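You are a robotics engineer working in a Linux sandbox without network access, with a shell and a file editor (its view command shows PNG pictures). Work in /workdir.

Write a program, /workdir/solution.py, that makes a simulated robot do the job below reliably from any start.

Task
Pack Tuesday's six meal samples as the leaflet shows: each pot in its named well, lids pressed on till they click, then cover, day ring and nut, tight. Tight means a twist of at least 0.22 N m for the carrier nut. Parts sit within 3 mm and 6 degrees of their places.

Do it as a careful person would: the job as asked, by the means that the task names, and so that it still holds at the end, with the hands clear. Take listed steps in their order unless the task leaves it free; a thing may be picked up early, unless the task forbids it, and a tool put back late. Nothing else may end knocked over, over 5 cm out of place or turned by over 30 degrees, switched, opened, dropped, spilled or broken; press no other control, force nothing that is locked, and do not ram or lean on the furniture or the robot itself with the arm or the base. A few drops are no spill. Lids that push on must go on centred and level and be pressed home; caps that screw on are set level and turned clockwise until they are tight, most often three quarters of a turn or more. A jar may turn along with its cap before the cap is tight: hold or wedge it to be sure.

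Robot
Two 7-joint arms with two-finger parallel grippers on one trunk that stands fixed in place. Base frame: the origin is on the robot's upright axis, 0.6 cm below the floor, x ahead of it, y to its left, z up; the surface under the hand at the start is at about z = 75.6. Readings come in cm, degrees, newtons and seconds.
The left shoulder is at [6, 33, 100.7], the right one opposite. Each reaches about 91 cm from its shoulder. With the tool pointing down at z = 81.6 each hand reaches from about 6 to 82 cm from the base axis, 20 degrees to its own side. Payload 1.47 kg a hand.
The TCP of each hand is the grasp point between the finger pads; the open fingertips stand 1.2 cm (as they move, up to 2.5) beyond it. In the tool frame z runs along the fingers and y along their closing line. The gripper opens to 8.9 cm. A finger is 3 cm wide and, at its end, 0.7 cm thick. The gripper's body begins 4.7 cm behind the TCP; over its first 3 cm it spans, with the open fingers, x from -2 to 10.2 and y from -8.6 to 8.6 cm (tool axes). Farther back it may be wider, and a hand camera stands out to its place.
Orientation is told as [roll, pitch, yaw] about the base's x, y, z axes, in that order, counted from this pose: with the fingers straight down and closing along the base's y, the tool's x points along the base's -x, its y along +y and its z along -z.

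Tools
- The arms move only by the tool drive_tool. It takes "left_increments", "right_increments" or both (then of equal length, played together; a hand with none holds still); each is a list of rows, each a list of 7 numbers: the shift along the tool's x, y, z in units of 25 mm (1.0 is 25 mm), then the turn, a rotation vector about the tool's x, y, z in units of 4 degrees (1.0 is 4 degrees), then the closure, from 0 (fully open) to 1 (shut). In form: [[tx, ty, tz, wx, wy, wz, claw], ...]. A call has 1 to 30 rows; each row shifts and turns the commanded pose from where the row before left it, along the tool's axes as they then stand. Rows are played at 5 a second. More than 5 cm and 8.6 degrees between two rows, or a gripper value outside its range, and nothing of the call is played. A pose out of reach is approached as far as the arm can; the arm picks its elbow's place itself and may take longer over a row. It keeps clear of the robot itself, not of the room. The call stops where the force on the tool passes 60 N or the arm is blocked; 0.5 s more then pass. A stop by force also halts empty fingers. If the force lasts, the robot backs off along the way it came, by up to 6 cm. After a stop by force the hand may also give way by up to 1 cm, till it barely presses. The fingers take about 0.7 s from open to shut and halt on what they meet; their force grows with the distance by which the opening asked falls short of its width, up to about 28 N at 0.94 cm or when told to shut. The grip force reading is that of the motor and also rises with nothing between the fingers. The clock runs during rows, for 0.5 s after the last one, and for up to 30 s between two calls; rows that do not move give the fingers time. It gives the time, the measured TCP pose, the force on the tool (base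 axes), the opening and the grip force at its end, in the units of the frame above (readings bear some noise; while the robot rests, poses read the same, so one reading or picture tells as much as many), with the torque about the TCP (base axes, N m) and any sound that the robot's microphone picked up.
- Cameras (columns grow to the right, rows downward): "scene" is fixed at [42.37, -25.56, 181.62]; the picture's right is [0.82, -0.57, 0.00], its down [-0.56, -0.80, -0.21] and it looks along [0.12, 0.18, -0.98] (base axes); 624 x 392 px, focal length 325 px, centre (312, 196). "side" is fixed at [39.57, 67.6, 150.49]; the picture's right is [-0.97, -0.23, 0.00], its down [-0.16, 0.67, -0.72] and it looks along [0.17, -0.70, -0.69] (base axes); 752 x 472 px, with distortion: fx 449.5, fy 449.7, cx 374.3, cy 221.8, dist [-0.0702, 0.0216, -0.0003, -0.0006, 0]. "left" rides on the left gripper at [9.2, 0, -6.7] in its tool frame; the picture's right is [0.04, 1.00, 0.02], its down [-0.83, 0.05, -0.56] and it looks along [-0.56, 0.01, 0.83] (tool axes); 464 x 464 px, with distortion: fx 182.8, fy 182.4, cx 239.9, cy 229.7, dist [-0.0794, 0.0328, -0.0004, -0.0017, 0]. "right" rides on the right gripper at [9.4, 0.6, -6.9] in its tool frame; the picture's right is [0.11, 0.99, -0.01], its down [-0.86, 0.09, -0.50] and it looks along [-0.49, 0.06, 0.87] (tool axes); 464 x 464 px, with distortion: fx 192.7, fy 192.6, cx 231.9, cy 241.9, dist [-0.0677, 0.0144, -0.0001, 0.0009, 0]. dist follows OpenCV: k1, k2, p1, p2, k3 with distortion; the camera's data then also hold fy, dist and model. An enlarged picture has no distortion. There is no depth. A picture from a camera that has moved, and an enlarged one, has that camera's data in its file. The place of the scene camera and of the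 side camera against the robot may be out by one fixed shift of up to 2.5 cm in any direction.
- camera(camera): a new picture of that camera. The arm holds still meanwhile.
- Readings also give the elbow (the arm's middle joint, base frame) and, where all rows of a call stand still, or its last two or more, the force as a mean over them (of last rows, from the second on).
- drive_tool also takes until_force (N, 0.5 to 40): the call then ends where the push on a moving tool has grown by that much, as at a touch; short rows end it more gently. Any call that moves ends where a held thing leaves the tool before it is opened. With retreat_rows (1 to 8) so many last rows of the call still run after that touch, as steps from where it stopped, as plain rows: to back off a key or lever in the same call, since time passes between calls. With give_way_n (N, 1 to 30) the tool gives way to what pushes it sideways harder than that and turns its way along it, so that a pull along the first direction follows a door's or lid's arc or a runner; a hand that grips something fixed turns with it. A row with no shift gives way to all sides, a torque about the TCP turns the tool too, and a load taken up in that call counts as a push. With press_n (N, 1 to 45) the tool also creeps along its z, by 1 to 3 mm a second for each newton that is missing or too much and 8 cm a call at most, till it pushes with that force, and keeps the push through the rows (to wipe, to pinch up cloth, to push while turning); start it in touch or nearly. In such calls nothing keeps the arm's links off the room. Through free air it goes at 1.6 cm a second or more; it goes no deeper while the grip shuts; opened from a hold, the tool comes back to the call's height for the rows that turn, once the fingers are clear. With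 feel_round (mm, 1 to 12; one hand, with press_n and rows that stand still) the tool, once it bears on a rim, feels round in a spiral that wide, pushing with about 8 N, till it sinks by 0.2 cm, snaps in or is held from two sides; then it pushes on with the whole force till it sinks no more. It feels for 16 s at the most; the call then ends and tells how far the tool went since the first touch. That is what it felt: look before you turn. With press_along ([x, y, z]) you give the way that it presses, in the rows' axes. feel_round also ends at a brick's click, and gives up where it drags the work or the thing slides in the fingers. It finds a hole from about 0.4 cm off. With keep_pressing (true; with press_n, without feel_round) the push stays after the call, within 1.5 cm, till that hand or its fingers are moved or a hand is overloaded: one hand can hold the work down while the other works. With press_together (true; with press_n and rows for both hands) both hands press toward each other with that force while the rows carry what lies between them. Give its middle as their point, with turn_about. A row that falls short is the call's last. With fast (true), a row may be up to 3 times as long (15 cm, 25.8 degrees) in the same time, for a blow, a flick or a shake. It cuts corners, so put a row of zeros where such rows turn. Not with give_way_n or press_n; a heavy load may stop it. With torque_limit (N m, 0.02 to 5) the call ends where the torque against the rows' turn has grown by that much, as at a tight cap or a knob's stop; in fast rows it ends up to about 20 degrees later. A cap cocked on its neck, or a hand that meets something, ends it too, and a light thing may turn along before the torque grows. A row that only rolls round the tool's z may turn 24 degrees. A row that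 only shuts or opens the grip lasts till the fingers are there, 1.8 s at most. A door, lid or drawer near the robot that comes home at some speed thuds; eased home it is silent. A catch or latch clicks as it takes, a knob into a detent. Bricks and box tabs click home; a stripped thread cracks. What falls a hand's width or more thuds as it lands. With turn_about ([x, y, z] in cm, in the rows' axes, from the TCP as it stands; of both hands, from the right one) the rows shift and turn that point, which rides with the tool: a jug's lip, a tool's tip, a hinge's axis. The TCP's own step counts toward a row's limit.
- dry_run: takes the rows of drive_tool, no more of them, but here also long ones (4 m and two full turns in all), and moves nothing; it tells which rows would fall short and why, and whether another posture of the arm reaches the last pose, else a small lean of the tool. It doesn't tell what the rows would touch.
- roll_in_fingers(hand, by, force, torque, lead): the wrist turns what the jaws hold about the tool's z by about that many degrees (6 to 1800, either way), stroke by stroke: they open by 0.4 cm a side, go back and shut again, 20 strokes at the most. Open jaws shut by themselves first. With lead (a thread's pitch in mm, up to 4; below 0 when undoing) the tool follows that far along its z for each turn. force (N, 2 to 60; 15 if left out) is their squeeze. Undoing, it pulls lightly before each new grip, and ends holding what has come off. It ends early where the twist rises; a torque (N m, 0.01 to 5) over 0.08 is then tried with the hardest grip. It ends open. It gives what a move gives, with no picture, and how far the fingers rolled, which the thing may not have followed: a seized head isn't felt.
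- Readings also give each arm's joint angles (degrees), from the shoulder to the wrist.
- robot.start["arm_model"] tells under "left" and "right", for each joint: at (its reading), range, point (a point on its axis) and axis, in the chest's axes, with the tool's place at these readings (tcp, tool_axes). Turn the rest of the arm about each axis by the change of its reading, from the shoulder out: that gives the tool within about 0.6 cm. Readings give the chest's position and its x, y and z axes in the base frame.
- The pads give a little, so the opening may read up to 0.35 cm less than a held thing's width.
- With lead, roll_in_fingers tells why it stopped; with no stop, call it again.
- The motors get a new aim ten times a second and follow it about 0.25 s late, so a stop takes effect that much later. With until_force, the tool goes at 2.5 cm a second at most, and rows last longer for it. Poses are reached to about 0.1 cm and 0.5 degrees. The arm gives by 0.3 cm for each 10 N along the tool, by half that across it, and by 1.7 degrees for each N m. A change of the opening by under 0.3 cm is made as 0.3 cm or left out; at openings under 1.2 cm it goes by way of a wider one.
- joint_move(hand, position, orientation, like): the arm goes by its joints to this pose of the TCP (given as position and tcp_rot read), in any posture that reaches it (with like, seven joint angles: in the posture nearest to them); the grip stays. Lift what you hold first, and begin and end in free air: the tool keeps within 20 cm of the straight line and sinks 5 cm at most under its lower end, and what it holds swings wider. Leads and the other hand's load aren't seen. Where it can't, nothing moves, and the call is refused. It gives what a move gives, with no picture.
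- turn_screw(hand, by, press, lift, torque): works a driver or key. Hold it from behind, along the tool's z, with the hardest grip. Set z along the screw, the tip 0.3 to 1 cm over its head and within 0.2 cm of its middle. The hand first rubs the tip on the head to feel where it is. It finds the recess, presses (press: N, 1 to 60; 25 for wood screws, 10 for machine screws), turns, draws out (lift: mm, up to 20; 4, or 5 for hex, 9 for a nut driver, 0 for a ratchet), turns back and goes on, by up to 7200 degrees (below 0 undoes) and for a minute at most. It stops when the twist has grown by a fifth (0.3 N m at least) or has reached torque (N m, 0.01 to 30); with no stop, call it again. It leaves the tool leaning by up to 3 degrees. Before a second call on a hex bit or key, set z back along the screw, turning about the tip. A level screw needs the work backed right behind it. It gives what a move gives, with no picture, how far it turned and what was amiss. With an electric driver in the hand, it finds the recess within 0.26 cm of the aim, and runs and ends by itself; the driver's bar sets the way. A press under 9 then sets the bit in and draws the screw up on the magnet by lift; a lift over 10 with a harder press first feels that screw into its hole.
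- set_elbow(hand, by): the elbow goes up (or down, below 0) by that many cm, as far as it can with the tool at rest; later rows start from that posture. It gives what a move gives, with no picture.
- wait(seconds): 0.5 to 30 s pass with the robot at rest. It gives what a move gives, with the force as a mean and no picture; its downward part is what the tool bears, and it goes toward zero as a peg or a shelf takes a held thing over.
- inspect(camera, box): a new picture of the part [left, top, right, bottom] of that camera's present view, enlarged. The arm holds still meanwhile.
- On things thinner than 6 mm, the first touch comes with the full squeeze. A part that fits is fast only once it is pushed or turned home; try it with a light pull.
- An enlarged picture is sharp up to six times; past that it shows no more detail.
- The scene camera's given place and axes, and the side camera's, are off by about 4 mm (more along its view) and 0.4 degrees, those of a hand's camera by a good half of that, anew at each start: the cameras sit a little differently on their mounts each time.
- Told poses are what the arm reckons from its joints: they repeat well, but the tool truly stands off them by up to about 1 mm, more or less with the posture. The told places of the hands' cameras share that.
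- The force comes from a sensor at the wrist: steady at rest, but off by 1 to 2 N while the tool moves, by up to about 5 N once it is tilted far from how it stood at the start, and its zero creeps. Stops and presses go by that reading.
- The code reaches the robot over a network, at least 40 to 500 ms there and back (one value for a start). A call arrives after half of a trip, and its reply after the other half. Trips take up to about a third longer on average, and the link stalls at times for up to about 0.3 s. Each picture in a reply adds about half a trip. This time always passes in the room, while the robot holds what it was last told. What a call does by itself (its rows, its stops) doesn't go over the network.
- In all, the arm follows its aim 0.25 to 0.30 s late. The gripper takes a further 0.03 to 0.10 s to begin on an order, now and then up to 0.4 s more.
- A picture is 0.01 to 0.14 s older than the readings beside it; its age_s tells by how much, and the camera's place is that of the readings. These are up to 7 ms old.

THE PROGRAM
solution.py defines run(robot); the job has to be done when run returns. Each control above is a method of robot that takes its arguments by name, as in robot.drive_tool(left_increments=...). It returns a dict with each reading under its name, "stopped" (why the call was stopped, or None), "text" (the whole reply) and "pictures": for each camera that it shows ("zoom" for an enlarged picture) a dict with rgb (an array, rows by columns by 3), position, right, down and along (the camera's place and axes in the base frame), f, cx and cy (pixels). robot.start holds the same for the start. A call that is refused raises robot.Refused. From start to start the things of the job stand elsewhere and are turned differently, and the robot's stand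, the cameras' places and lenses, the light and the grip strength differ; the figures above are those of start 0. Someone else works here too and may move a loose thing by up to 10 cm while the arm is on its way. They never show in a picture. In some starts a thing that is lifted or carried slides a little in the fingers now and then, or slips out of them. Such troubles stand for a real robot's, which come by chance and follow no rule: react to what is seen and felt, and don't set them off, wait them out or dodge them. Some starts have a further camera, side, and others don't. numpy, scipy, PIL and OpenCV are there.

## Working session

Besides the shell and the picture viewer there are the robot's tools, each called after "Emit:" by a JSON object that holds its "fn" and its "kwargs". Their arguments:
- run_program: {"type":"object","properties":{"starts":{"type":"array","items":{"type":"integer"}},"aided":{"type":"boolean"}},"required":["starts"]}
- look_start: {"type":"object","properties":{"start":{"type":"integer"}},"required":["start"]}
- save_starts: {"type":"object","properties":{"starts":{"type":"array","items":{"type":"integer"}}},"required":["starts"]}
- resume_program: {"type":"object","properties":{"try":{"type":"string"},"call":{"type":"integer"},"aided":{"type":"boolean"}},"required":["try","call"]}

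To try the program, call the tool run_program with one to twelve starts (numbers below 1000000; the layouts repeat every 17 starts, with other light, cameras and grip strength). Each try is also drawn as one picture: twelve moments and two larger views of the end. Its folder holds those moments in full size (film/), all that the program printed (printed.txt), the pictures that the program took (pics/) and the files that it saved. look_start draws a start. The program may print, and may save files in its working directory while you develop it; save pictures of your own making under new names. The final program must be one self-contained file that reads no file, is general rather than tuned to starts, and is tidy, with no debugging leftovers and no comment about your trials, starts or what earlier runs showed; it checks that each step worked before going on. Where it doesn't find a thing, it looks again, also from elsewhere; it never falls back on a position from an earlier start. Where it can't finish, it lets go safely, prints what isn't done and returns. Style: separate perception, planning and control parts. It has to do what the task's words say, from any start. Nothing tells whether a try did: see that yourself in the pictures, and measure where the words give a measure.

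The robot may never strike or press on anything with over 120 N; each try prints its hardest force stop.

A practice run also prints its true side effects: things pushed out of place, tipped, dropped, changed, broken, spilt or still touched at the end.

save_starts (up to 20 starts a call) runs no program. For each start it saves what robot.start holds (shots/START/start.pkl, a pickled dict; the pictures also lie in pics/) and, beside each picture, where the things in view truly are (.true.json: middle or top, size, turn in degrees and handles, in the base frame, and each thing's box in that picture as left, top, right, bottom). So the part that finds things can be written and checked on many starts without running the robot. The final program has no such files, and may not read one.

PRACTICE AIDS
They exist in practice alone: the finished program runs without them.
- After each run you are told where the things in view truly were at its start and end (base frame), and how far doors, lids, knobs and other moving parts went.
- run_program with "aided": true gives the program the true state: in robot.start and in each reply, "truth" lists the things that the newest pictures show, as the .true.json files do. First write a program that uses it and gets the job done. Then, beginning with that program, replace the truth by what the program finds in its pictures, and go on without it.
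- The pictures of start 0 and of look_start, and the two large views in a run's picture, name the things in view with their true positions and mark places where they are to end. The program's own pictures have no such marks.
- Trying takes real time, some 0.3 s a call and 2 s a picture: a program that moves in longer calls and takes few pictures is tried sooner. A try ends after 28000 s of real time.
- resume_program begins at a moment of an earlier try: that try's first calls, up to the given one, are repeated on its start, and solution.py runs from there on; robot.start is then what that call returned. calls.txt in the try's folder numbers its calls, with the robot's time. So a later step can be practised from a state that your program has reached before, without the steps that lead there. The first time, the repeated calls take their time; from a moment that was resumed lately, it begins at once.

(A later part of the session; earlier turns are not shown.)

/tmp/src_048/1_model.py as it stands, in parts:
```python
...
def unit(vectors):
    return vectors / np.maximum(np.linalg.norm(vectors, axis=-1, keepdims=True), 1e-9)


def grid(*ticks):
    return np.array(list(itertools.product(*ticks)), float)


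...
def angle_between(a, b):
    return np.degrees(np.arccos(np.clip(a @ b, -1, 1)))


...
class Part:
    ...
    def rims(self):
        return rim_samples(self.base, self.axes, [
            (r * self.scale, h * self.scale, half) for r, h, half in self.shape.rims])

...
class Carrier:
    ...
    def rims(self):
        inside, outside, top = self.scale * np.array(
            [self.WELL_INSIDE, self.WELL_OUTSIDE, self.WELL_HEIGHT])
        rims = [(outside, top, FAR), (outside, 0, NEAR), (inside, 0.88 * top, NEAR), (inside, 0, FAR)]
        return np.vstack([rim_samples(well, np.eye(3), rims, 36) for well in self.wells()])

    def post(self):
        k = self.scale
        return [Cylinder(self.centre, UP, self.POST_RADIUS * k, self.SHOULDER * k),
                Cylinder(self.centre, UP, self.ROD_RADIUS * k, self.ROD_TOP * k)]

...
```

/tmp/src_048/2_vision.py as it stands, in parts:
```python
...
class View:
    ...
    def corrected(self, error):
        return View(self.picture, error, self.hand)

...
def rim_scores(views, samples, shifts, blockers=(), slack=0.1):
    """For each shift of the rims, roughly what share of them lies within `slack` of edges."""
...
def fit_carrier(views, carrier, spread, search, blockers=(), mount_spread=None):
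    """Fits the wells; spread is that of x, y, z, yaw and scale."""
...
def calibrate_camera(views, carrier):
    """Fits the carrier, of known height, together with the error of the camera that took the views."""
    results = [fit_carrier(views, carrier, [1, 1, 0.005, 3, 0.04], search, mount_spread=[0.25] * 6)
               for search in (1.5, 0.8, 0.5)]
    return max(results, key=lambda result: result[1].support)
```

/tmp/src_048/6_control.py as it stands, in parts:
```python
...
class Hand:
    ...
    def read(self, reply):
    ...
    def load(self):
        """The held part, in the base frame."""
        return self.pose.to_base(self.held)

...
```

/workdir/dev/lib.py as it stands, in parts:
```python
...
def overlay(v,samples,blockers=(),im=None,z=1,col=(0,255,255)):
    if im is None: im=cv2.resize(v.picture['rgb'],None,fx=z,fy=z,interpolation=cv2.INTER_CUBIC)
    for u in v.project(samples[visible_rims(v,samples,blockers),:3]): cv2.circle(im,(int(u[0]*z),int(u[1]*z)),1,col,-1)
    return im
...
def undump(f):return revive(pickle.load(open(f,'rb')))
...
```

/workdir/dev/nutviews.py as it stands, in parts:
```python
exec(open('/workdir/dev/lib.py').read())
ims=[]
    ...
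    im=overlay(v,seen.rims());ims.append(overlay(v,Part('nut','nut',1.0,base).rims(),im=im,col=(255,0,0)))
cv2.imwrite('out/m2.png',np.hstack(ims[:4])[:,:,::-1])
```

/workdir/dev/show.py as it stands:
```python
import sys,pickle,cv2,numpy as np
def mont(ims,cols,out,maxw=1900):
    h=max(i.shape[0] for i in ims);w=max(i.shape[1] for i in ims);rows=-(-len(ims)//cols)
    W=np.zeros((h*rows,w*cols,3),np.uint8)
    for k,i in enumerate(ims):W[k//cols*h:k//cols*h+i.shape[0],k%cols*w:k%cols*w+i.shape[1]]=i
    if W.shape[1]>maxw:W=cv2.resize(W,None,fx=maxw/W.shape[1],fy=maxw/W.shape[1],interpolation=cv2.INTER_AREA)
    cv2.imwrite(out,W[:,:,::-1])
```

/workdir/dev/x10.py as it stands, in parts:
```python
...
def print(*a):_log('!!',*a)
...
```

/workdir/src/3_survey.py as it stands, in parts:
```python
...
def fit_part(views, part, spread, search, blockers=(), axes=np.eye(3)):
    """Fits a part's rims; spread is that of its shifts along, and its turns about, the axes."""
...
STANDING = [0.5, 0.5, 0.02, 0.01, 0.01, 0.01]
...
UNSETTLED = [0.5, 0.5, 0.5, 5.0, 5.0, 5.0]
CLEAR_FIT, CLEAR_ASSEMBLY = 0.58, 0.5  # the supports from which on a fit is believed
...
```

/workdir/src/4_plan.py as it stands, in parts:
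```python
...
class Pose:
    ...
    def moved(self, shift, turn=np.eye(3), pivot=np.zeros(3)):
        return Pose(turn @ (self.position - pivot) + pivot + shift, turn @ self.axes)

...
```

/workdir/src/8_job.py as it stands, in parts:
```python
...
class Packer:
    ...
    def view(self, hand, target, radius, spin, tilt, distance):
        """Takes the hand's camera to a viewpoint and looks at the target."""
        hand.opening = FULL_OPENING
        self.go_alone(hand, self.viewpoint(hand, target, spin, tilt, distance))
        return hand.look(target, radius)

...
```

```bash
cd /workdir && cat src/4_plan.py
```

```text
# ======================================================================================
# Planning
# ======================================================================================

FINGERS_DOWN = np.diag([-1.0, 1.0, -1.0])
FULL_OPENING = 8.9
FINGER_HALF_WIDTH = 1.6


def tool_axes(yaw, tilt=0.0):
    """The tool turned about the vertical, its fingers tilted away from its camera."""
    return Rotation.from_euler("yz", [-tilt, yaw], degrees=True).as_matrix() @ FINGERS_DOWN


def swing(start, end):
    """The least turn that takes one direction to another, as a rotation vector."""
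    return unit(np.cross(start, end)) * angle_between(start, end)


def tip_length(opening):
    """How far the fingertips stand beyond the TCP; the fingers swing on links."""
    return np.sqrt(5.5 ** 2 - (opening / 2 - 0.9) ** 2) - 3.02


@dataclass
class Pose:
    """The place of a TCP; the tool's axes are the columns of `axes`."""
    position: np.ndarray
    axes: np.ndarray

    def moved(self, shift, turn=np.eye(3), pivot=np.zeros(3)):
        return Pose(turn @ (self.position - pivot) + pivot + shift, turn @ self.axes)

    def raised(self, height):
        return self.moved(UP * height)

    def backed(self, height):
        """Raised within the plane of the fingers, so that they clear a leaning part between them."""
        closing = self.axes[:, 1]
        return self.moved(height * unit(UP - closing[2] * closing))

    def to_base(self, part):
        return part.moved(self.position, self.axes)

    def to_tool(self, part):
        return part.moved(-self.position, self.axes.T, self.position)


def hand_outline(opening, held=None):
    """Points on the hand and on what it holds, in tool axes, each with its margin."""
    tip, half = tip_length(opening), opening / 2
    across = np.linspace(-FINGER_HALF_WIDTH, FINGER_HALF_WIDTH, 5)
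    points = []
    for back, thick in ((0.0, 0.7), (0.9, 1.2), (1.9, 1.3), (3.0, 1.35), (4.0, 1.5)):
        points.append(grid(across, (-half - thick, -half, half, half + thick), [tip - back], [0.0]))
    knuckle = np.array([np.interp(opening, (0, 5, FULL_OPENING), track)
                        for track in ((5.4, 7.3, 8.6), (-3.4, -4.6, -6.7))])
    for y, z in [*np.linspace((half + 1.5, tip - 4.0), knuckle, 6)[1:], knuckle - [1, 2]]:
        points.append(grid((-0.5, 0.5), (-y, y), [z], [0.35]))
    body = [grid(np.linspace(-2, 2, 4), np.linspace(-4.8, 4.8, 8), [-4.6], [0.6]),
            grid((-2.3, 0, 2.3), (-4.8, 0, 4.8), [-6.3], [0.6]),
            grid((-5.8, -2.5, 0.5, 3.5), (-5, 0, 5), (-8, -10, -12), [0.4])]
    camera = [grid((8, 10, 11.8), (-1.6, 0, 1.6), (-6.2, -8, -10), [0.5]), grid((6, 8), [0], [-11], [1.5])]
    wrist = [np.column_stack([5.2 * heading(np.arange(8) * 45.0) - UP * back, np.full(8, 0.5)])
             for back in (14.5, 17, 20, 24, 28)]
    points += body + camera + wrist
    if held is not None:
        rims = [(radius * held.scale * share, height * held.scale, ALL)
                for radius, *ends in held.shape.stack for height in ends
                for share in np.arange(1, 0, -1.5 / radius)]
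        surface = rim_samples(held.base, held.axes, rims, int(6 * held.radius))[:, :3]
        points.append(np.column_stack([surface, np.zeros(len(surface))]))
    return np.vstack(points)


def hand_solids(pose, opening):
    """The fingers and the gripper's body, roughly."""
    back, tip = -pose.axes[:, 2], tip_length(opening)
    solids = [Cylinder(pose.position + 4.4 * back, back, 4.2, 24.0)]
    for side in (-1, 1):
        for x in (-0.9, 0.0, 0.9):
            base = pose.position + pose.axes @ [x, side * (opening / 2 + 0.75), tip + 0.1]
            solids.append(Cylinder(base, back, 0.85, 7.0))
        base = pose.position + pose.axes @ [0, side * (opening / 2 + 2.0), tip - 4.0]
        solids.append(Cylinder(base, back, 1.9, 6.0))
    return solids


def hand_space(pose, opening):
    """The room that the other hand leaves to this one and to its camera."""
    camera = Cylinder(pose.position + pose.axes @ [3.0, 0.0, -8.5], pose.axes[:, 0], 3.0, 9.0)
    return [solid.shrunk(-1.0) for solid in (*hand_solids(pose, opening), camera)]


def lowest(pose, outline):
    """The height of the outline's lowest point."""
    return (outline[:, :3] @ pose.axes[2]).min() + pose.position[2]


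def clears_post(pose, carrier):
    """Whether the gripper's body keeps off the post, which is slim enough to pass through an outline."""
    post = (carrier.on_post(np.linspace(3, Carrier.ROD_TOP, 7)[:, None]) - pose.position) @ pose.axes
    body = (Box(np.array([0, 0, -7.0]), 0.0, np.array([2.3, 4.8, 2.4])),
            Box(np.array([-1.15, 0, -18.0]), 0.0, np.array([4.65, 5.0, 10.0])))
    return all(box.distance(post).min() > 0.5 for box in body)


def clearances(poses, outline, solids, enough=3.0):
    """For each pose, the least gap between the outline and the solids, up to `enough`."""
    points = np.stack([outline[:, :3] @ pose.axes.T + pose.position for pose in poses])
    middle = points.mean((0, 1))
    extent = np.linalg.norm(points - middle, axis=2).max() + enough + outline[:, 3].max()
    gaps = np.full(len(poses), enough)
    for solid in solids:
        if solid.distance(middle) < extent:
            gaps = np.minimum(gaps, (solid.distance(points) - outline[:, 3]).min(1))
    return gaps


class Arm:
    """What an arm can reach, and the ways on which it goes."""
    TOOL_LENGTH, WRIST_OFFSET, STRETCH, FOLD = 24.7, 7.6, 63.0, 17.0
    SPIN_MARGIN = 18.0

    def __init__(self, side):
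        self.side = side
        self.sign = 1 if side == "left" else -1
        self.shoulder = np.array([6.0, 33.0 * self.sign, 100.7])
        self.rest = Pose(np.array([33.0, 50.0 * self.sign, 100.0]), tool_axes(85 * self.sign))
        self.favoured_spin = 70.0
        self.other_at_rest = Cylinder(np.array([32.0, -46.0 * self.sign, 60.0]), UP, 11.0, 80.0)

    def spin(self, pose):
        """How far the wrist is turned, from 0 to 360; both ends lie just past its stops."""
        upright = rotation(swing(pose.axes[:, 2], -UP)) @ pose.axes
        return self.sign * (bearing(-upright[:, 0]) - bearing(pose.position - self.shoulder)) % 360

    def pose_at(self, position, spin, lean=np.zeros(3)):
        yaw = bearing(position - self.shoulder) + self.sign * spin
        return Pose(position, rotation(lean) @ tool_axes(yaw))

    def spare_reach(self, pose):
        """About how many cm the pose lies within the arm's limits."""
        along = pose.axes[:, 2]
        wrist = pose.position - self.TOOL_LENGTH * along - self.shoulder
        span = np.hypot(np.linalg.norm(np.cross(wrist, along)) - self.WRIST_OFFSET, wrist @ along)
        turn = 180 - self.SPIN_MARGIN - abs(self.spin(pose) - 180)
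        return min(self.STRETCH - span, span - self.FOLD, turn / 3)

    def between(self, start, end, step, turn):
        """Poses along the straight way to `end`, on which the wrist keeps off its stops."""
        a, b = (np.r_[pose.position, self.spin(pose), swing(-UP, pose.axes[:, 2])]
                for pose in (start, end))
        sweep = np.degrees(level_distance(a, b) / min(
            level_distance(place, self.shoulder) for place in (a, (a + b) / 2, b)))
        angle = abs(b[3] - a[3]) + np.linalg.norm(b[4:] - a[4:]) + sweep
        count = int(max(np.linalg.norm(b[:3] - a[:3]) / step, angle / turn)) + 1
        return [self.pose_at(c[:3], c[3], c[4:]) for c in np.linspace(a, b, count + 1)[1:]]

    def route(self, start, end, outline, solids, floor):
        """Waypoints of a short clear way: up, across with the outline above `floor`, and down."""
        def length(way):
            return sum(np.linalg.norm(b.position - a.position) for a, b in itertools.pairwise(way))

        ways = []
        for height, back_start, back_end, back_middle in itertools.product(
                floor + np.array([0, 2.5, 6.5, 10, 16]), (0, 4, 9), (0, 4, 9), (0, 12)):
            a, b = (pose.moved(np.array([-back, 0, max(height - lowest(pose, outline), 0)]))
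                    for pose, back in ((start, back_start), (end, back_end)))
            way = [start, a, b, end]
            if back_middle:
                across = self.between(a, b, 10.0, 30.0)
                way.insert(2, across[(len(across) - 1) // 2].moved(np.array([-back_middle, 0, 0])))
            ways.append(way)

        ends = clearances([start, end], outline, solids) - 0.15
        reach = min(0.0, self.spare_reach(start), self.spare_reach(end)) - 0.7
        least, best = min(0.7, *ends) - 0.2, (-np.inf, None)
        for way in sorted(ways, key=length):
            spare = np.inf
            for a, b in itertools.pairwise(way):
                wanted = min(1.5, ends[0] if a is start else np.inf, ends[1] if b is end else np.inf)
                poses = self.between(a, b, 1.5, 10.0)
                gap = clearances(poses, outline, solids).min()
                within = min(map(self.spare_reach, poses[::-4])) - reach
                spare = min(spare, gap - wanted, within) if gap > least and within > -0.8 else -np.inf
                if spare <= best[0]:
                    break
            if spare > best[0]:
                best = (spare, way[1:])
            if spare >= 0:
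                break
        if best[1] is None:
            raise Setback(f"the {self.side} hand has no clear way")
        return best[1]


FINGER_GAP = 0.4  # on each side of a part, when the fingers come down round it or let it go
LEAST_GAP = 0.1
GRASP_TILTS = (0, 10, -10, 20, -20, 28, -28, 34, 40, -45, -55, 70, -70, 110, -110)


@dataclass
class Transfer:
    """One hand's carrying of a part to a goal."""
    cost: float
    arm: Arm
    part: Part
    goal: Part
    pick: Pose
    place: Pose


def grasp_pose(part, yaw, tilt, tips):
    """A grasp across the part's axis, with the fingers' lowest corner `tips` above its underside."""
    edge = 0.8 * np.clip(tilt / 20, -1, 1) * np.sign(90 - abs(tilt))  # where the axis meets the fingers' ends
    height = tips * part.scale + (FINGER_HALF_WIDTH - abs(edge)) * abs(np.sin(np.radians(tilt)))
    axes = rotation(swing(UP, part.axis)) @ tool_axes(yaw, tilt)
    return Pose(part.base + height * part.axis - axes @ [edge, 0, tip_length(part.grip_width)], axes)


def grasps(scene, part, tilt, tips, outline):
    """Such grasps all round the part, as far as they come from above and keep off its floor and the post."""
    floor = scene.floor_under(part.middle)[2]
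    poses = (grasp_pose(part, yaw, tilt, tips) for yaw in np.arange(0, 360, 6.0))
    return [pose for pose in poses if angle_between(pose.axes[:, 2], -UP) < 60
            and lowest(pose, outline) > floor + 0.3 and clears_post(pose, scene.carrier)]


def best_pose(arm, poses, outline, solids, rise):
    """The pose with most room and reach, also on the way down to it from `rise` above, and its cost."""
    spare = np.array([min(arm.spare_reach(pose), arm.spare_reach(pose.raised(rise))) for pose in poses])
    poses, spare = [pose for pose, left in zip(poses, spare) if left > 0], spare[spare > 0]
    if not poses:
        return np.inf, None
    gaps = np.min([clearances([pose.backed(height) for pose in poses], outline, solids, 1.0)
                   for height in (0, rise)], 0)
    costs = (2 * (1.0 - gaps) ** 2 + 0.1 * np.maximum(4 - spare, 0)
             + np.abs([arm.spin(pose) - arm.favoured_spin for pose in poses]) / 250)
    costs[gaps < LEAST_GAP] = np.inf
    return costs.min(), poses[costs.argmin()]


def plan_direct(scene, arms, part, goal, rise):
    """The best way for one hand to carry the part to its goal, or None."""
    outline, solids = hand_outline(part.grip_width + 2 * FINGER_GAP), scene.obstacles([part])
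    options = [(abs(tilt) / 60 + (tilt / 25) ** 2 + 0.5 * rank ** 2, tilt, tips)
               for tilt in GRASP_TILTS for rank, tips in enumerate(part.shape.tips)
               if tips + abs(tilt) / 75 < part.height / part.scale - 0.5]
    best = None
    for (cost, tilt, tips), arm in itertools.product(sorted(options), arms):
        ends = []
        for place, height in ((goal, rise), (part, hover_height(part))):
            if cost < (best.cost if best else np.inf):
                poses = grasps(scene, place, tilt, tips, outline)
                extra, pose = best_pose(arm, poses, outline, [*solids, arm.other_at_rest], height)
                cost += extra
                ends.append(pose)
        if cost < (best.cost if best else np.inf):
            best = Transfer(cost, arm, part, goal, pick=ends[1], place=ends[0])
    return best


def hover_height(part):
    """How far above its grasp a hand stops to look at a part."""
    return part.grip_depth + 2.0


def free_places(scene, arms, part):
    """Level places where the part can stand clear of all else, those that both hands reach first."""
    cart, solids = scene.cart, scene.obstacles([part])[1:]
    offsets = grid(np.arange(part.radius + 2, 30, 1.5), np.arange(-36, 37, 1.5), [0.0])
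    places = cart.front + offsets @ rotation(cart.yaw * UP).T
    room = np.min([solid.distance(places + UP) for solid in solids], 0) - part.radius
    stretch = np.max([level_distance(places, arm.shoulder) for arm in arms], 0)
    costs = np.maximum(stretch, 62) - 3 * np.minimum(room, 3) + 0.1 * level_distance(places, part.base)
    chosen = []
    for index in np.argsort(costs):
        if room[index] > 1.0 and all(level_distance(places[index], other) > 3 for other in chosen):
            chosen.append(places[index])
            yield part.upright_at(scene.floor_under(places[index]))


def stops(scene, arms, part):
    """Ways to put the part down in between: upright, or else, if it lies, with its top towards the robot."""
    standing = list(itertools.islice(free_places(scene, arms, part), 12))
    lying = [stop.moved((stop.radius - stop.height / 2) * UP, rotation(swing(UP, heading(way))), stop.middle)
             for stop in standing for way in (180, 140, 220) if part.kind == "pot" and part.axis[2] < 0.5]
    return standing + lying


def plan_by_stop(scene, arms, part, goal, rise):
    """A carry to where a hand can take the part afresh and bring it on; or None."""
    if not plan_direct(scene, arms, part, part, hover_height(part)):
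        return None
    later = replace(scene, loose=[other for other in scene.loose if other is not part])
    for stop in stops(scene, arms, part):
        onward = goal if stop.axis[2] > 0.5 else stop.upright_at(scene.floor_under(stop.middle))
        if plan_direct(later, arms, stop, onward, rise):
            if first := plan_direct(scene, arms, part, stop, hover_height(part)):
                return first
    return None


def plan_clearing(scene, arms, part):
    """A carry that takes a close neighbour away from the part, the tallest first; or None."""
    def gap(other):
        return level_distance(part.middle, other.middle) - part.radius - other.radius

    for neighbour in sorted(scene.loose, key=lambda other: gap(other) - other.height):
        if neighbour is not part and neighbour.name not in SPARE_PARTS and gap(neighbour) < 3.0:
            for stop in (stop for stop in stops(scene, arms, neighbour) if gap(stop) > 5.0):
                if aside := plan_direct(scene, arms, neighbour, stop, hover_height(neighbour)):
                    return aside
    return None


def plan_transfer(scene, arms, parts, goal, rise):
    """The next carry towards the goal: straight there, to a stop on the way, or to make room."""
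    options = []
    for part in parts:
        if direct := plan_direct(scene, arms, part, goal, rise):
            options.append(direct)
            if direct.cost < 1:
                break
    if options:
        return min(options, key=lambda option: option.cost)
    for part in parts:
        if transfer := plan_by_stop(scene, arms, part, goal, rise):
            return transfer
    for part in parts:
        if transfer := plan_clearing(scene, arms, part):
            return transfer
    raise Setback(f"no hand can bring the {goal.name} to its place")


def aligned(pose, held, goal):
    """The pose nearest to this one in which the held part is at its goal."""
    part = pose.to_base(held)
    return pose.moved(goal.base - part.base, rotation(swing(part.axis, goal.axis)), part.base)


def plan_set_down(scene, arm, pose, held):
    """A free place for a part that is in the hand already, and the pose there."""
    outline = hand_outline(held.grip_width + 2 * FINGER_GAP)
    solids = [*scene.obstacles(), arm.other_at_rest]
    for goal in itertools.islice(free_places(scene, [arm], pose.to_base(held)), 20):
        poses = [aligned(pose, held, goal).moved(0, rotation(turn * UP), goal.base)
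                 for turn in range(0, 360, 15)]
        cost, place = best_pose(arm, poses, outline, solids, 3.0)
        if cost < np.inf:
            return goal, place
    raise Setback(f"there is no free place for the {held.name}")


def plan_handover(scene, giver, held):
    """The pose in which a hand holds out its part to the other, level and high above the cart."""
    place = np.array([scene.cart.front[0] + 11.0, 0.0, scene.carrier.table + 22.5])
    lean = -90 * giver.sign * heading(0)
    goal = held.upright_at(place).moved(0, rotation(lean), place)
    return aligned(Pose(place, rotation(lean) @ tool_axes(180)), held, goal)


def crossing_grasp(part, other):
    """A grasp along the part's axis, square to the fingers of the hand that is at the other pose."""
    poses = [grasp_pose(part, yaw, 0, part.shape.tips[0]) for yaw in range(0, 360, 2)]
    upward = other.axes[:, 1] * np.sign(other.axes[2, 1])
    return max(poses, key=lambda pose: pose.axes[:, 0] @ upward)


def plan_carrier_shift(scene):
    """A short free slide for a carrier that stands too far off or too near the shelf; or None."""
    carrier, cart = scene.carrier, scene.cart

    def excess(centre):
        return np.maximum((centre - cart.front) @ heading(cart.yaw) - 24.0, centre[..., 0] - 67.5)

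    shifts = grid(np.arange(-4.5, 0.1, 0.5), np.arange(-3, 3.1, 0.25), [0.0])
    shifts = shifts[np.linalg.norm(shifts, axis=1) < 4.6]
    way = carrier.on_post(-0.5) + shifts * np.linspace(0.25, 1, 4)[:, None, None]
    solids = [side for tray in scene.trays for side in tray.rim()]
    solids += scene.part_solids(scene.packed.values())
    room = np.min([solid.distance(way).min(0) for solid in [cart.shelf(), *solids]], 0)
    costs = (3 * np.maximum(excess(carrier.centre + shifts) + 2.5, 0) + np.linalg.norm(shifts, axis=1)
             + 30 * np.maximum(Carrier.PLATE_RADIUS * carrier.scale + 0.2 - room, 0))
    shift = shifts[costs.argmin()]
    return shift if excess(carrier.centre) > 0 and shift[0] < -1 else None


PUSH_LEANS = (0, 8, 16, 24, 32)  # fingers that point away from the shoulder reach farther


def fingertips_at(arm, point, spin, lean):
    """The pose with the lowest edge of the shut fingers at this point."""
    pose = arm.pose_at(point, spin, lean)
    tips = grid((-FINGER_HALF_WIDTH, FINGER_HALF_WIDTH), (-0.7, 0.7), [tip_length(0)]) @ pose.axes.T
    return pose.moved(-tips[tips[:, 2] < tips[:, 2].min() + 0.05].mean(0))


def plan_touch(scene, arm):
    """A pose with the shut fingers on the floor of an empty well, as upright as the arm's reach allows."""
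    outline, solids = hand_outline(0.0) + [0, 0, 0, 1.0], [scene.cart.shelf(), *scene.carrier.post()]
    for lean in PUSH_LEANS:
        poses = [fingertips_at(arm, well, spin, lean * heading(bearing(well - arm.shoulder) - 90))
                 for well in scene.carrier.wells() for spin in range(20, 341, 10)]
        cost, pose = best_pose(arm, poses, outline, solids, 5.0)
        if cost < np.inf:
            return pose
    raise Setback("no well is in reach")


def plan_press(scene, arms, point, present):
    """An arm and a pose to push on a point from above; the first arm stands at `present`."""
    outline, solids = hand_outline(0.0), [scene.cart.shelf(), *scene.carrier.post()]
    for lean, arm in itertools.product(PUSH_LEANS, arms):
        leaning = lean * heading(bearing(point - arm.shoulder) - 90)
        spins = sorted(range(20, 341, 10), key=lambda spin: abs(spin - arms[0].spin(present)))
        for pose in (fingertips_at(arm, point, spin, leaning) for spin in spins):
            if arm.spare_reach(pose.raised(2)) > 1.5 and clearances([pose], outline, solids) > 1.0:
                return arm, pose
    raise Setback("no hand can press there")


@dataclass
class Screwing:
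    """One hand turns the nut between two spins of its wrist; the other holds the carrier."""
    turner: Arm
    spins: tuple  # where a clockwise stroke begins and where it ends
    holder: Arm
    hold: Pose


def holding_poses(scene, arm):
    """Poses in which the shut fingers, coming from outside, bear on the plate between two wells."""
    carrier, outline, solids = scene.carrier, hand_outline(0.0), scene.obstacles()
    for gap, lean, facing in itertools.product(range(6), (26, 33), (90, 180, 270)):
        outward = carrier.yaw + 30 + 60 * gap
        point = carrier.centre + (Carrier.PLATE_RADIUS * carrier.scale - 0.55) * heading(outward)
        spin = arm.sign * (outward + facing - bearing(point - arm.shoulder)) % 360
        pose = fingertips_at(arm, point, spin, lean * heading(outward + 90))
        way = [pose.raised(0.5).moved(-back * pose.axes[:, 2]) for back in (0, 1.5, 3, 5, 7)]
        room = min(clearances(way, outline, solids, 0.5).min(),
                   clearances(way, outline, [scene.cart.shelf()]).min() - 2)
        if room > -0.1 and min(map(arm.spare_reach, way)) > 0.5:
            yield room, pose


def plan_screwing(scene, arms, position, opening):
    """Shares out the work for a nut that is gripped with the TCP at this position."""
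    spins, outline, options = np.arange(20, 341, 10), hand_outline(opening), []
    for turner, holder in itertools.permutations(arms):
        turning = [turner.pose_at(position, spin) for spin in spins]
        reach = turner.spare_reach(turning[9])
        for room, hold in holding_poses(scene, holder):
            apart = angle_between(*heading(bearing(np.array([hold.position, turner.shoulder]) - position)))
            solids = [scene.cart.shelf(), *(solid.shrunk(-0.8) for solid in hand_space(hold, 0.0))]
            labels, count = ndimage.label(clearances(turning, outline, solids) > 0.8)
            for label in range(1, count + 1):
                first, last = spins[labels == label][[0, -1]]
                ends = (first, min(last, first + 200))[::-turner.sign]
                merit = (min(last - first, 150) + 10 * min(reach, 5) + min(apart, 100) + 100 * room
                         - abs(holder.spin(hold) - holder.favoured_spin) / 8)
                if last - first >= 40 and reach > -1 and apart > 50:
                    options.append((merit, Screwing(turner, ends, holder, hold)))
    if not options:
        raise Setback("the hands can't both get at the carrier to tighten the nut")
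    return max(options, key=lambda option: option[0])[1]
```

```bash
cd /workdir && sed -n 260,420p src/1_model.py
```

```text
    yaw: float
    scale: float
    half: np.ndarray    # from its centre to its rim, along and across

    HALF_SIZE, FLOOR_HEIGHT, RIM_HEIGHT = np.array([17.85, 12.75]), 0.52, 1.5

    def corners(self):
        signs = np.array([[1, 1, 0], [1, -1, 0], [-1, 1, 0], [-1, -1, 0]])
        return self.centre + signs * np.r_[self.half, 0] @ rotation(self.yaw * UP).T

    def floor(self):
        return Box(self.centre, self.yaw, np.r_[self.half, self.FLOOR_HEIGHT * self.scale])

    def rim(self):
        """Its sloping walls, each as two steps."""
        (a, b), top = self.half, self.RIM_HEIGHT * self.scale
        return [Box(self.centre + side * (out + 0.6 - thick) * heading(self.yaw + turn), self.yaw + turn,
                    np.array([thick, length + 0.5, height]))
                for turn, out, length in ((0, a, b), (90, b, a)) for side in (-1, 1)
                for thick, height in ((0.4, 0.67 * top), (0.27, top))]


@dataclass
class Cart:
    front: np.ndarray  # a point on the front edge of its top
    yaw: float
    shelf_depth: float = 35.8  # from that edge to the lip of the shelf on which the leaflet stands

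    SHELF_HEIGHT = 14.1

    def top(self):
        return Box(self.front + 25 * heading(self.yaw) - 10 * UP, self.yaw, np.array([26.0, 60.0, 10.0]))

    def shelf(self):
        """The space that the shelf and the leaflet take up."""
        centre = self.front + (self.shelf_depth + 9.7) * heading(self.yaw) + (self.SHELF_HEIGHT + 29) * UP
        return Box(centre, self.yaw, np.array([10.0, 32.0, 30.0]))


@dataclass
class Scene:
    """What the robot believes about the things before it."""
    carrier: Carrier
    cart: Cart
    trays: list = field(default_factory=list)
    loose: list = field(default_factory=list)   # the parts that are not packed
    packed: dict = field(default_factory=dict)  # the parts in the carrier, by their step

    def with_carrier_moved(self, shift, turn):
        centre, turning = self.carrier.centre, rotation(turn * UP)
        return replace(
            self, carrier=replace(self.carrier, centre=centre + shift, yaw=self.carrier.yaw + turn),
            packed={step: part.moved(shift, turning, centre) for step, part in self.packed.items()})

    def floor_under(self, point):
        place = np.r_[point[:2], self.carrier.table]
        on_tray = any(tray.floor().distance(place) < 0 for tray in self.trays)
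        return place + UP * on_tray * Tray.FLOOR_HEIGHT * self.carrier.scale

    def part_solids(self, without=()):
        parts = [part for part in [*self.loose, *self.packed.values()] if part not in without]
        return [solid for part in parts for solid in part.solids()]

    def things(self, without=()):
        """The cylinders of the carrier and of the parts."""
        return self.carrier.solids() + self.part_solids(without)

    def obstacles(self, without=()):
        """All that a hand keeps clear of; the cart's top is lowered to let fingertips near it."""
        top = self.cart.top()
        return [replace(top, centre=top.centre - 0.5 * UP), self.cart.shelf(), *self.things(without),
                *(side for tray in self.trays for side in tray.rim())]
```

```bash
cd /workdir && cat > dev/c1.py <<'E'
exec(open('/workdir/dev/lib.py').read())
d='runs/057_start633357/'
views,c=undump(d+'024_cal.pkl')
for s in (1.5,.8,.5):
    c2,f=fit_carrier(views,c,[1,1,.005,3,.04],s,mount_spread=[.25]*6);print(c2.centre,c2.yaw,c2.scale,f.values[5:],f.support)
for ms in ([.25]*6,[.5]*3+[.25]*3,[.5]*6):
  for z in (75.06,75.2,75.35):
    c3,f=fit_carrier(views,replace(c2,centre=np.array([47.5,8.4,z])),[.02,.02,.005,3,.04],.8,mount_spread=ms);print(ms,c3.centre,c3.yaw,c3.scale,f.values[5:],f.support)
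    c3,f=fit_carrier(views,replace(c2,centre=np.array([47.5,8.4,z])),[1,1,.005,3,.04],.8,mount_spread=ms);print('    free',c3.centre,c3.yaw,c3.scale,f.values[5:],f.support)
c2,f=calibrate_camera(views,c)
ims=[overlay(v.corrected(f.values[5:]),c2.rims(),c2.post()) for v in views]
v,part,bl=undump(d+'340_loose.pkl');ims.append(overlay(v,part.rims()))
v,part,ax=undump(d+'370_held.pkl');ims.append(overlay(v,part.rims()))
v,part,ax=undump(d+'141_loose.pkl');ims.append(overlay(v,part.rims()))
cv2.imwrite('out/m2.png',np.vstack([np.hstack(ims[:4]),np.hstack(ims[4:8])])[:,:,::-1])
for v in views: print(v.eye,np.linalg.norm(v.eye-c2.centre),v.picture['f'],v.picture['cx'],v.picture['cy'])
E
python dev/c1.py
```

```text
[47.27  8.26 75.06] 18.833935417760895 0.9948326533641667 [ 0.19 -0.04  0.5  -0.73 -0.71  0.58] 0.8984816670417786
[47.27  8.26 75.06] 18.836401613654516 0.9948530388374257 [ 0.19 -0.04  0.49 -0.73 -0.71  0.58] 0.9012384414672852
[47.07  8.1  75.06] 20.248076842576815 1.018050329601084 [-0.18  0.1  -0.41 -0.56  0.54 -0.55] 0.5575752258300781
[0.25, 0.25, 0.25, 0.25, 0.25, 0.25] [47.29  8.27 75.05] 18.588304957362652 0.9957101890887115 [ 0.19 -0.02  0.45 -0.75 -0.75  0.77] 0.7911444902420044
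    free [47.27  8.26 75.05] 18.84332040280521 0.9947612512570704 [ 0.19 -0.04  0.5  -0.73 -0.7   0.58] 0.9028695821762085
[0.25, 0.25, 0.25, 0.25, 0.25, 0.25] [47.43  8.35 75.2 ] 18.81491393951926 0.9982718612918265 [ 0.29  0.48  0.09  0.17 -1.02  0.62] 0.5721732974052429
    free [47.47  8.21 75.2 ] 17.391277061467516 1.0300600650668155 [ 0.23  0.5  -0.51  0.04 -1.31  1.84] 0.6115682125091553
[0.25, 0.25, 0.25, 0.25, 0.25, 0.25] [47.42  8.33 75.35] 18.815514086792955 1.002167882241717 [ 0.25  0.55 -0.15  0.17 -0.92  0.67] 0.5621169805526733
    free [47.45  8.2  75.35] 17.62381281532222 1.0283876328591497 [ 0.17  0.56 -0.61  0.08 -1.1   1.65] 0.6057760715484619
[0.5, 0.5, 0.5, 0.25, 0.25, 0.25] [47.29  8.28 75.05] 18.862559445256007 0.9920337255852165 [ 0.17 -0.02  0.52 -0.69 -0.64  0.56] 0.786416232585907
    free [47.27  8.26 75.05] 18.84889738797537 0.9946387163648125 [ 0.19 -0.04  0.5  -0.73 -0.7   0.57] 0.9019280672073364
[0.5, 0.5, 0.5, 0.25, 0.25, 0.25] [47.43  8.34 75.2 ] 18.76739497237991 0.9991905543432936 [ 0.29  0.49  0.07  0.19 -1.03  0.67] 0.5682073831558228
    free [47.47  8.21 75.2 ] 17.561241807126823 1.0315966923149689 [ 0.21  0.5  -0.55  0.04 -1.23  1.69] 0.6041070222854614
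[0.5, 0.5, 0.5, 0.25, 0.25, 0.25] [47.43  8.32 75.35] 18.840285445061618 1.0059847797664667 [ 0.23  0.55 -0.23  0.16 -0.91  0.68] 0.559439480304718
    free [47.46  8.19 75.35] 17.578219836305596 1.0321905084212284 [ 0.19  0.56 -0.72  0.03 -1.15  1.71] 0.6054274439811707
[0.5, 0.5, 0.5, 0.5, 0.5, 0.5] [47.31  8.29 75.05] 18.297353012660324 0.9948512841065947 [ 0.21  0.02  0.41 -0.72 -0.85  1.  ] 0.7483394145965576
    free [47.27  8.26 75.05] 18.801140555806512 0.9948410806142401 [ 0.2  -0.04  0.5  -0.73 -0.72  0.61] 0.9033938050270081
[0.5, 0.5, 0.5, 0.5, 0.5, 0.5] [47.44  8.31 75.2 ] 18.012531513049595 1.0012894076493755 [ 0.34  0.53  0.06  0.27 -1.33  1.32] 0.5740147829055786
    free [47.47  8.19 75.2 ] 16.188665712187767 1.0267450202939143 [ 0.35  0.57 -0.39  0.19 -1.84  2.91] 0.6333413124084473
[0.5, 0.5, 0.5, 0.5, 0.5, 0.5] [47.45  8.28 75.35] 18.174920381679524 1.0156792134500967 [ 0.31  0.59 -0.39  0.17 -1.29  1.21] 0.5763704776763916
    free [47.46  8.16 75.35] 16.21351191719354 1.0296635905146572 [ 0.28  0.61 -0.63  0.16 -1.66  2.96] 0.6268682479858398
[ 43.31  -0.02 113.45] 39.47650696761473 410.3 237.7 403.4
[ 48.22   5.59 103.7 ] 28.784361125781402 443.9 235.9 390.9
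[30.03  6.52 99.15] 29.679768119414916 495.7 244.6 444.1
[38.95  7.07 92.58] 19.436970787664013 401.9 257.5 331.9
[44.79  3.58 91.4 ] 17.18150248386066 309.3 279.1 391.5
```

View /workdir/out/m2.png

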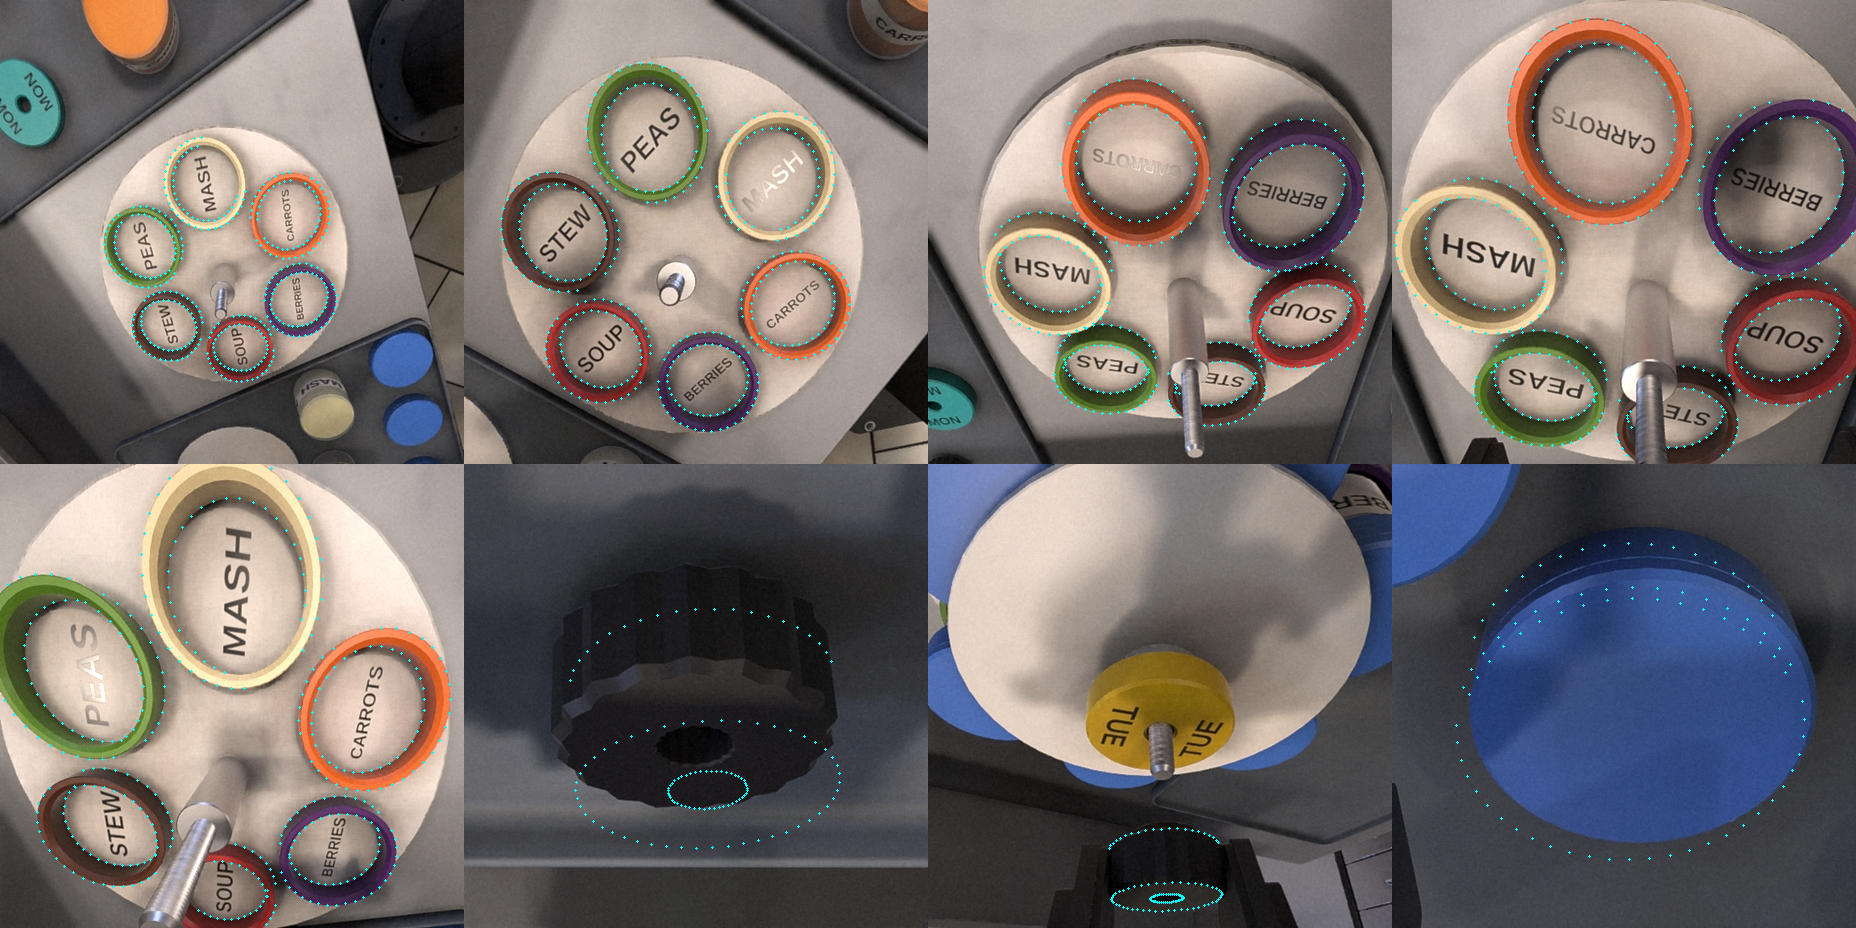

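```bash
cd /workdir && cat > dev/c2.py <<'E'
exec(open('/workdir/dev/lib.py').read())
import collections
old=find_loose
def new(view, part, blockers):
    ticks=np.linspace(-0.8,0.8,17)
    shifts=grid(ticks,ticks,[0])@view.axes.T
    start=part.moved(shifts[rim_scores([view],part.rims(),shifts,blockers).argmax()])
    kept=fit_part([view],part,STANDING,0.6,blockers)
    freed=max((fit_part([view],guess,UNSETTLED,0.6,blockers) for guess in (part,start)),key=lambda o:o[1].support)
    leans = np.linalg.norm(freed[0].axis - part.axis) * part.radius > 0.33
    return freed if freed[1].support > kept[1].support + (0.1 if leans else 0.2) else kept
def new2(view, part, blockers):
    ticks=np.linspace(-0.8,0.8,17)
    shifts=grid(ticks,ticks,[0])@view.axes.T
    start=part.moved(shifts[rim_scores([view],part.rims(),shifts,blockers).argmax()])
    kept, shifted, freed=(fit_part([view],g,s,0.6,blockers) for g,s in ((part,STANDING),(start,[.5,.5,.5,.01,.01,.01]),(part,UNSETTLED)))
    leans = np.linalg.norm(freed[0].axis - part.axis) * part.radius > 0.33
    if shifted[1].support>kept[1].support+0.08: kept=shifted
    return freed if freed[1].support > kept[1].support + (0.1 if leans else 0.2) else kept
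fs=[f for f in sorted(glob.glob('runs/*/*_loose.pkl')) if f[5:8] in ('024','036','057','055')]
rng=np.random.default_rng(0);R=collections.defaultdict(list);t0=time.time()
for f in fs[int(sys.argv[1])::2]:
    if time.time()-t0>500:break
    v,p,bl=undump(f)
    if not hasattr(p,'clarity'):p.clarity=1
    ref,fr=old(v,p,bl)
    if fr.support<CLEAR_FIT:
        print('NEG',f,p.name,'%.2f'%fr.support,[(round(m(v,p,bl)[1].support,2),m(v,p,bl)[0].middle-p.middle) for m in(new,new2)]);continue
    up,fu=fit_part([v],ref,[.5,.5,.5,.01,.01,.01],.3,bl)
    R[p.kind,'z'].append(up.base[2]-p.base[2]);R[p.kind,'gain'].append(fu.support-fr.support)
    for size in (0,.55):
        q=(ref if size else p).moved(size*unit(rng.normal(size=3)))
        for m in (old,new,new2):
            s,ft=m(v,q,bl)
            R[p.kind,size,m.__name__].append((ft.support>CLEAR_FIT,np.linalg.norm(s.middle-ref.middle),angle_between(s.axis,ref.axis)))
pickle.dump(R,open(f'out/c2_{sys.argv[1]}.pkl','wb'))
E
cat > dev/c3.py <<'E'
import pickle,numpy as np,collections
R=collections.defaultdict(list)
for i in (0,1):
    for k,v in pickle.load(open(f'out/c2_{i}.pkl','rb')).items():R[k]+=v
for k in sorted(R,key=str):
    a=np.array(R[k],float)
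    if a.ndim==1:print(k,len(a),np.percentile(a,[0,5,50,95,100]).round(2))
    else:
        ok=a[:,0]>0;print(k,len(a),'ok %.2f'%ok.mean(),'err',np.percentile(a[ok,1],[50,90,100]).round(2),'lean',np.percentile(a[ok,2],[90,100]).round(1))
E
export OMP_NUM_THREADS=1; python dev/c2.py 0 & python dev/c2.py 1; wait; python dev/c3.py
```

```text
NEG runs/036_start510006/102_loose.pkl berries pot 0.10 [(0.1, array([ 0.52, -0.73,  0.  ])), (0.1, array([ 0.52, -0.73,  0.  ]))]
NEG runs/036_start119012/280_loose.pkl cover 0.23 [(0.23, array([ 0.33,  0.61, -0.  ])), (0.23, array([ 0.33,  0.61, -0.  ]))]
NEG runs/036_start340001/164_loose.pkl lid 0.14 [(0.14, array([0.08, 0.28, 0.  ])), (0.14, array([0.08, 0.28, 0.  ]))]
NEG runs/057_start633357/164_loose.pkl lid 0.14 [(0.14, array([-0.07,  0.05, -0.01])), (0.14, array([-0.07,  0.05, -0.01]))]
NEG runs/057_start633357/340_loose.pkl nut 0.41 [(0.9, array([-0.09, -0.14, -0.53])), (0.9, array([-0.08, -0.14, -0.53]))]
('cover', 'gain') 14 [-0.02 -0.01 -0.    0.08  0.18]
('cover', 'z') 14 [-0.26 -0.23 -0.06 -0.    0.01]
('cover', 0, 'find_loose') 14 ok 1.00 err [0. 0. 0.] lean [0. 0.]
('cover', 0, 'new') 14 ok 1.00 err [0. 0. 0.] lean [0. 0.]
('cover', 0, 'new2') 14 ok 1.00 err [0.   0.   0.25] lean [0. 0.]
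('cover', 0.55, 'find_loose') 14 ok 1.00 err [0.01 0.08 0.21] lean [0.4 0.4]
('cover', 0.55, 'new') 14 ok 1.00 err [0.01 0.08 0.21] lean [0.4 0.4]
('cover', 0.55, 'new2') 14 ok 1.00 err [0.01 0.08 0.25] lean [0. 0.]
('lid', 'gain') 81 [-0.02 -0.    0.    0.01  0.13]
('lid', 'z') 81 [-0.24 -0.11 -0.05  0.04  0.26]
('lid', 0, 'find_loose') 81 ok 1.00 err [0. 0. 0.] lean [0. 0.]
('lid', 0, 'new') 81 ok 1.00 err [0. 0. 0.] lean [0. 0.]
('lid', 0, 'new2') 81 ok 1.00 err [0.   0.   0.41] lean [0. 0.]
('lid', 0.55, 'find_loose') 81 ok 0.99 err [0.11 0.38 0.58] lean [4.  4.8]
('lid', 0.55, 'new') 81 ok 1.00 err [0.11 0.38 0.58] lean [ 4.2 10.5]
('lid', 0.55, 'new2') 81 ok 1.00 err [0.04 0.28 0.41] lean [0. 0.]
('nut', 'gain') 15 [-0.01 -0.01  0.    0.01  0.01]
('nut', 'z') 15 [-0.48 -0.23 -0.06  0.09  0.1 ]
('nut', 0, 'find_loose') 15 ok 1.00 err [0. 0. 0.] lean [0. 0.]
('nut', 0, 'new') 15 ok 1.00 err [0. 0. 0.] lean [0. 0.]
('nut', 0, 'new2') 15 ok 1.00 err [0.   0.   0.05] lean [0.  0.5]
('nut', 0.55, 'find_loose') 15 ok 1.00 err [0.4  0.65 0.75] lean [0.3 0.7]
('nut', 0.55, 'new') 15 ok 1.00 err [0.4  0.65 0.75] lean [0.4 0.7]
('nut', 0.55, 'new2') 15 ok 1.00 err [0.1  0.44 0.54] lean [0. 0.]
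('pot', 'gain') 79 [-0.05 -0.02  0.    0.05  0.09]
('pot', 'z') 79 [-0.25 -0.18 -0.09  0.02  0.13]
('pot', 0, 'find_loose') 79 ok 1.00 err [0. 0. 0.] lean [0. 0.]
('pot', 0, 'new') 79 ok 1.00 err [0. 0. 0.] lean [0. 0.]
('pot', 0, 'new2') 79 ok 1.00 err [0.   0.   0.19] lean [0. 0.]
('pot', 0.55, 'find_loose') 79 ok 1.00 err [0.19 0.42 0.57] lean [0.3 0.9]
('pot', 0.55, 'new') 79 ok 1.00 err [0.19 0.42 0.57] lean [0.3 1. ]
('pot', 0.55, 'new2') 79 ok 1.00 err [0.1  0.31 0.57] lean [0. 0.]
('ring', 'gain') 14 [-0.01 -0.01 -0.    0.01  0.01]
('ring', 'z') 14 [-0.15 -0.13 -0.09  0.05  0.07]
('ring', 0, 'find_loose') 14 ok 1.00 err [0. 0. 0.] lean [0. 0.]
('ring', 0, 'new') 14 ok 1.00 err [0. 0. 0.] lean [0. 0.]
('ring', 0, 'new2') 14 ok 1.00 err [0. 0. 0.] lean [0. 0.]
('ring', 0.55, 'find_loose') 14 ok 1.00 err [0.15 0.29 0.29] lean [0.1 0.4]
('ring', 0.55, 'new') 14 ok 1.00 err [0.15 0.29 0.29] lean [0.1 0.4]
('ring', 0.55, 'new2') 14 ok 1.00 err [0.07 0.23 0.29] lean [0. 0.]
```

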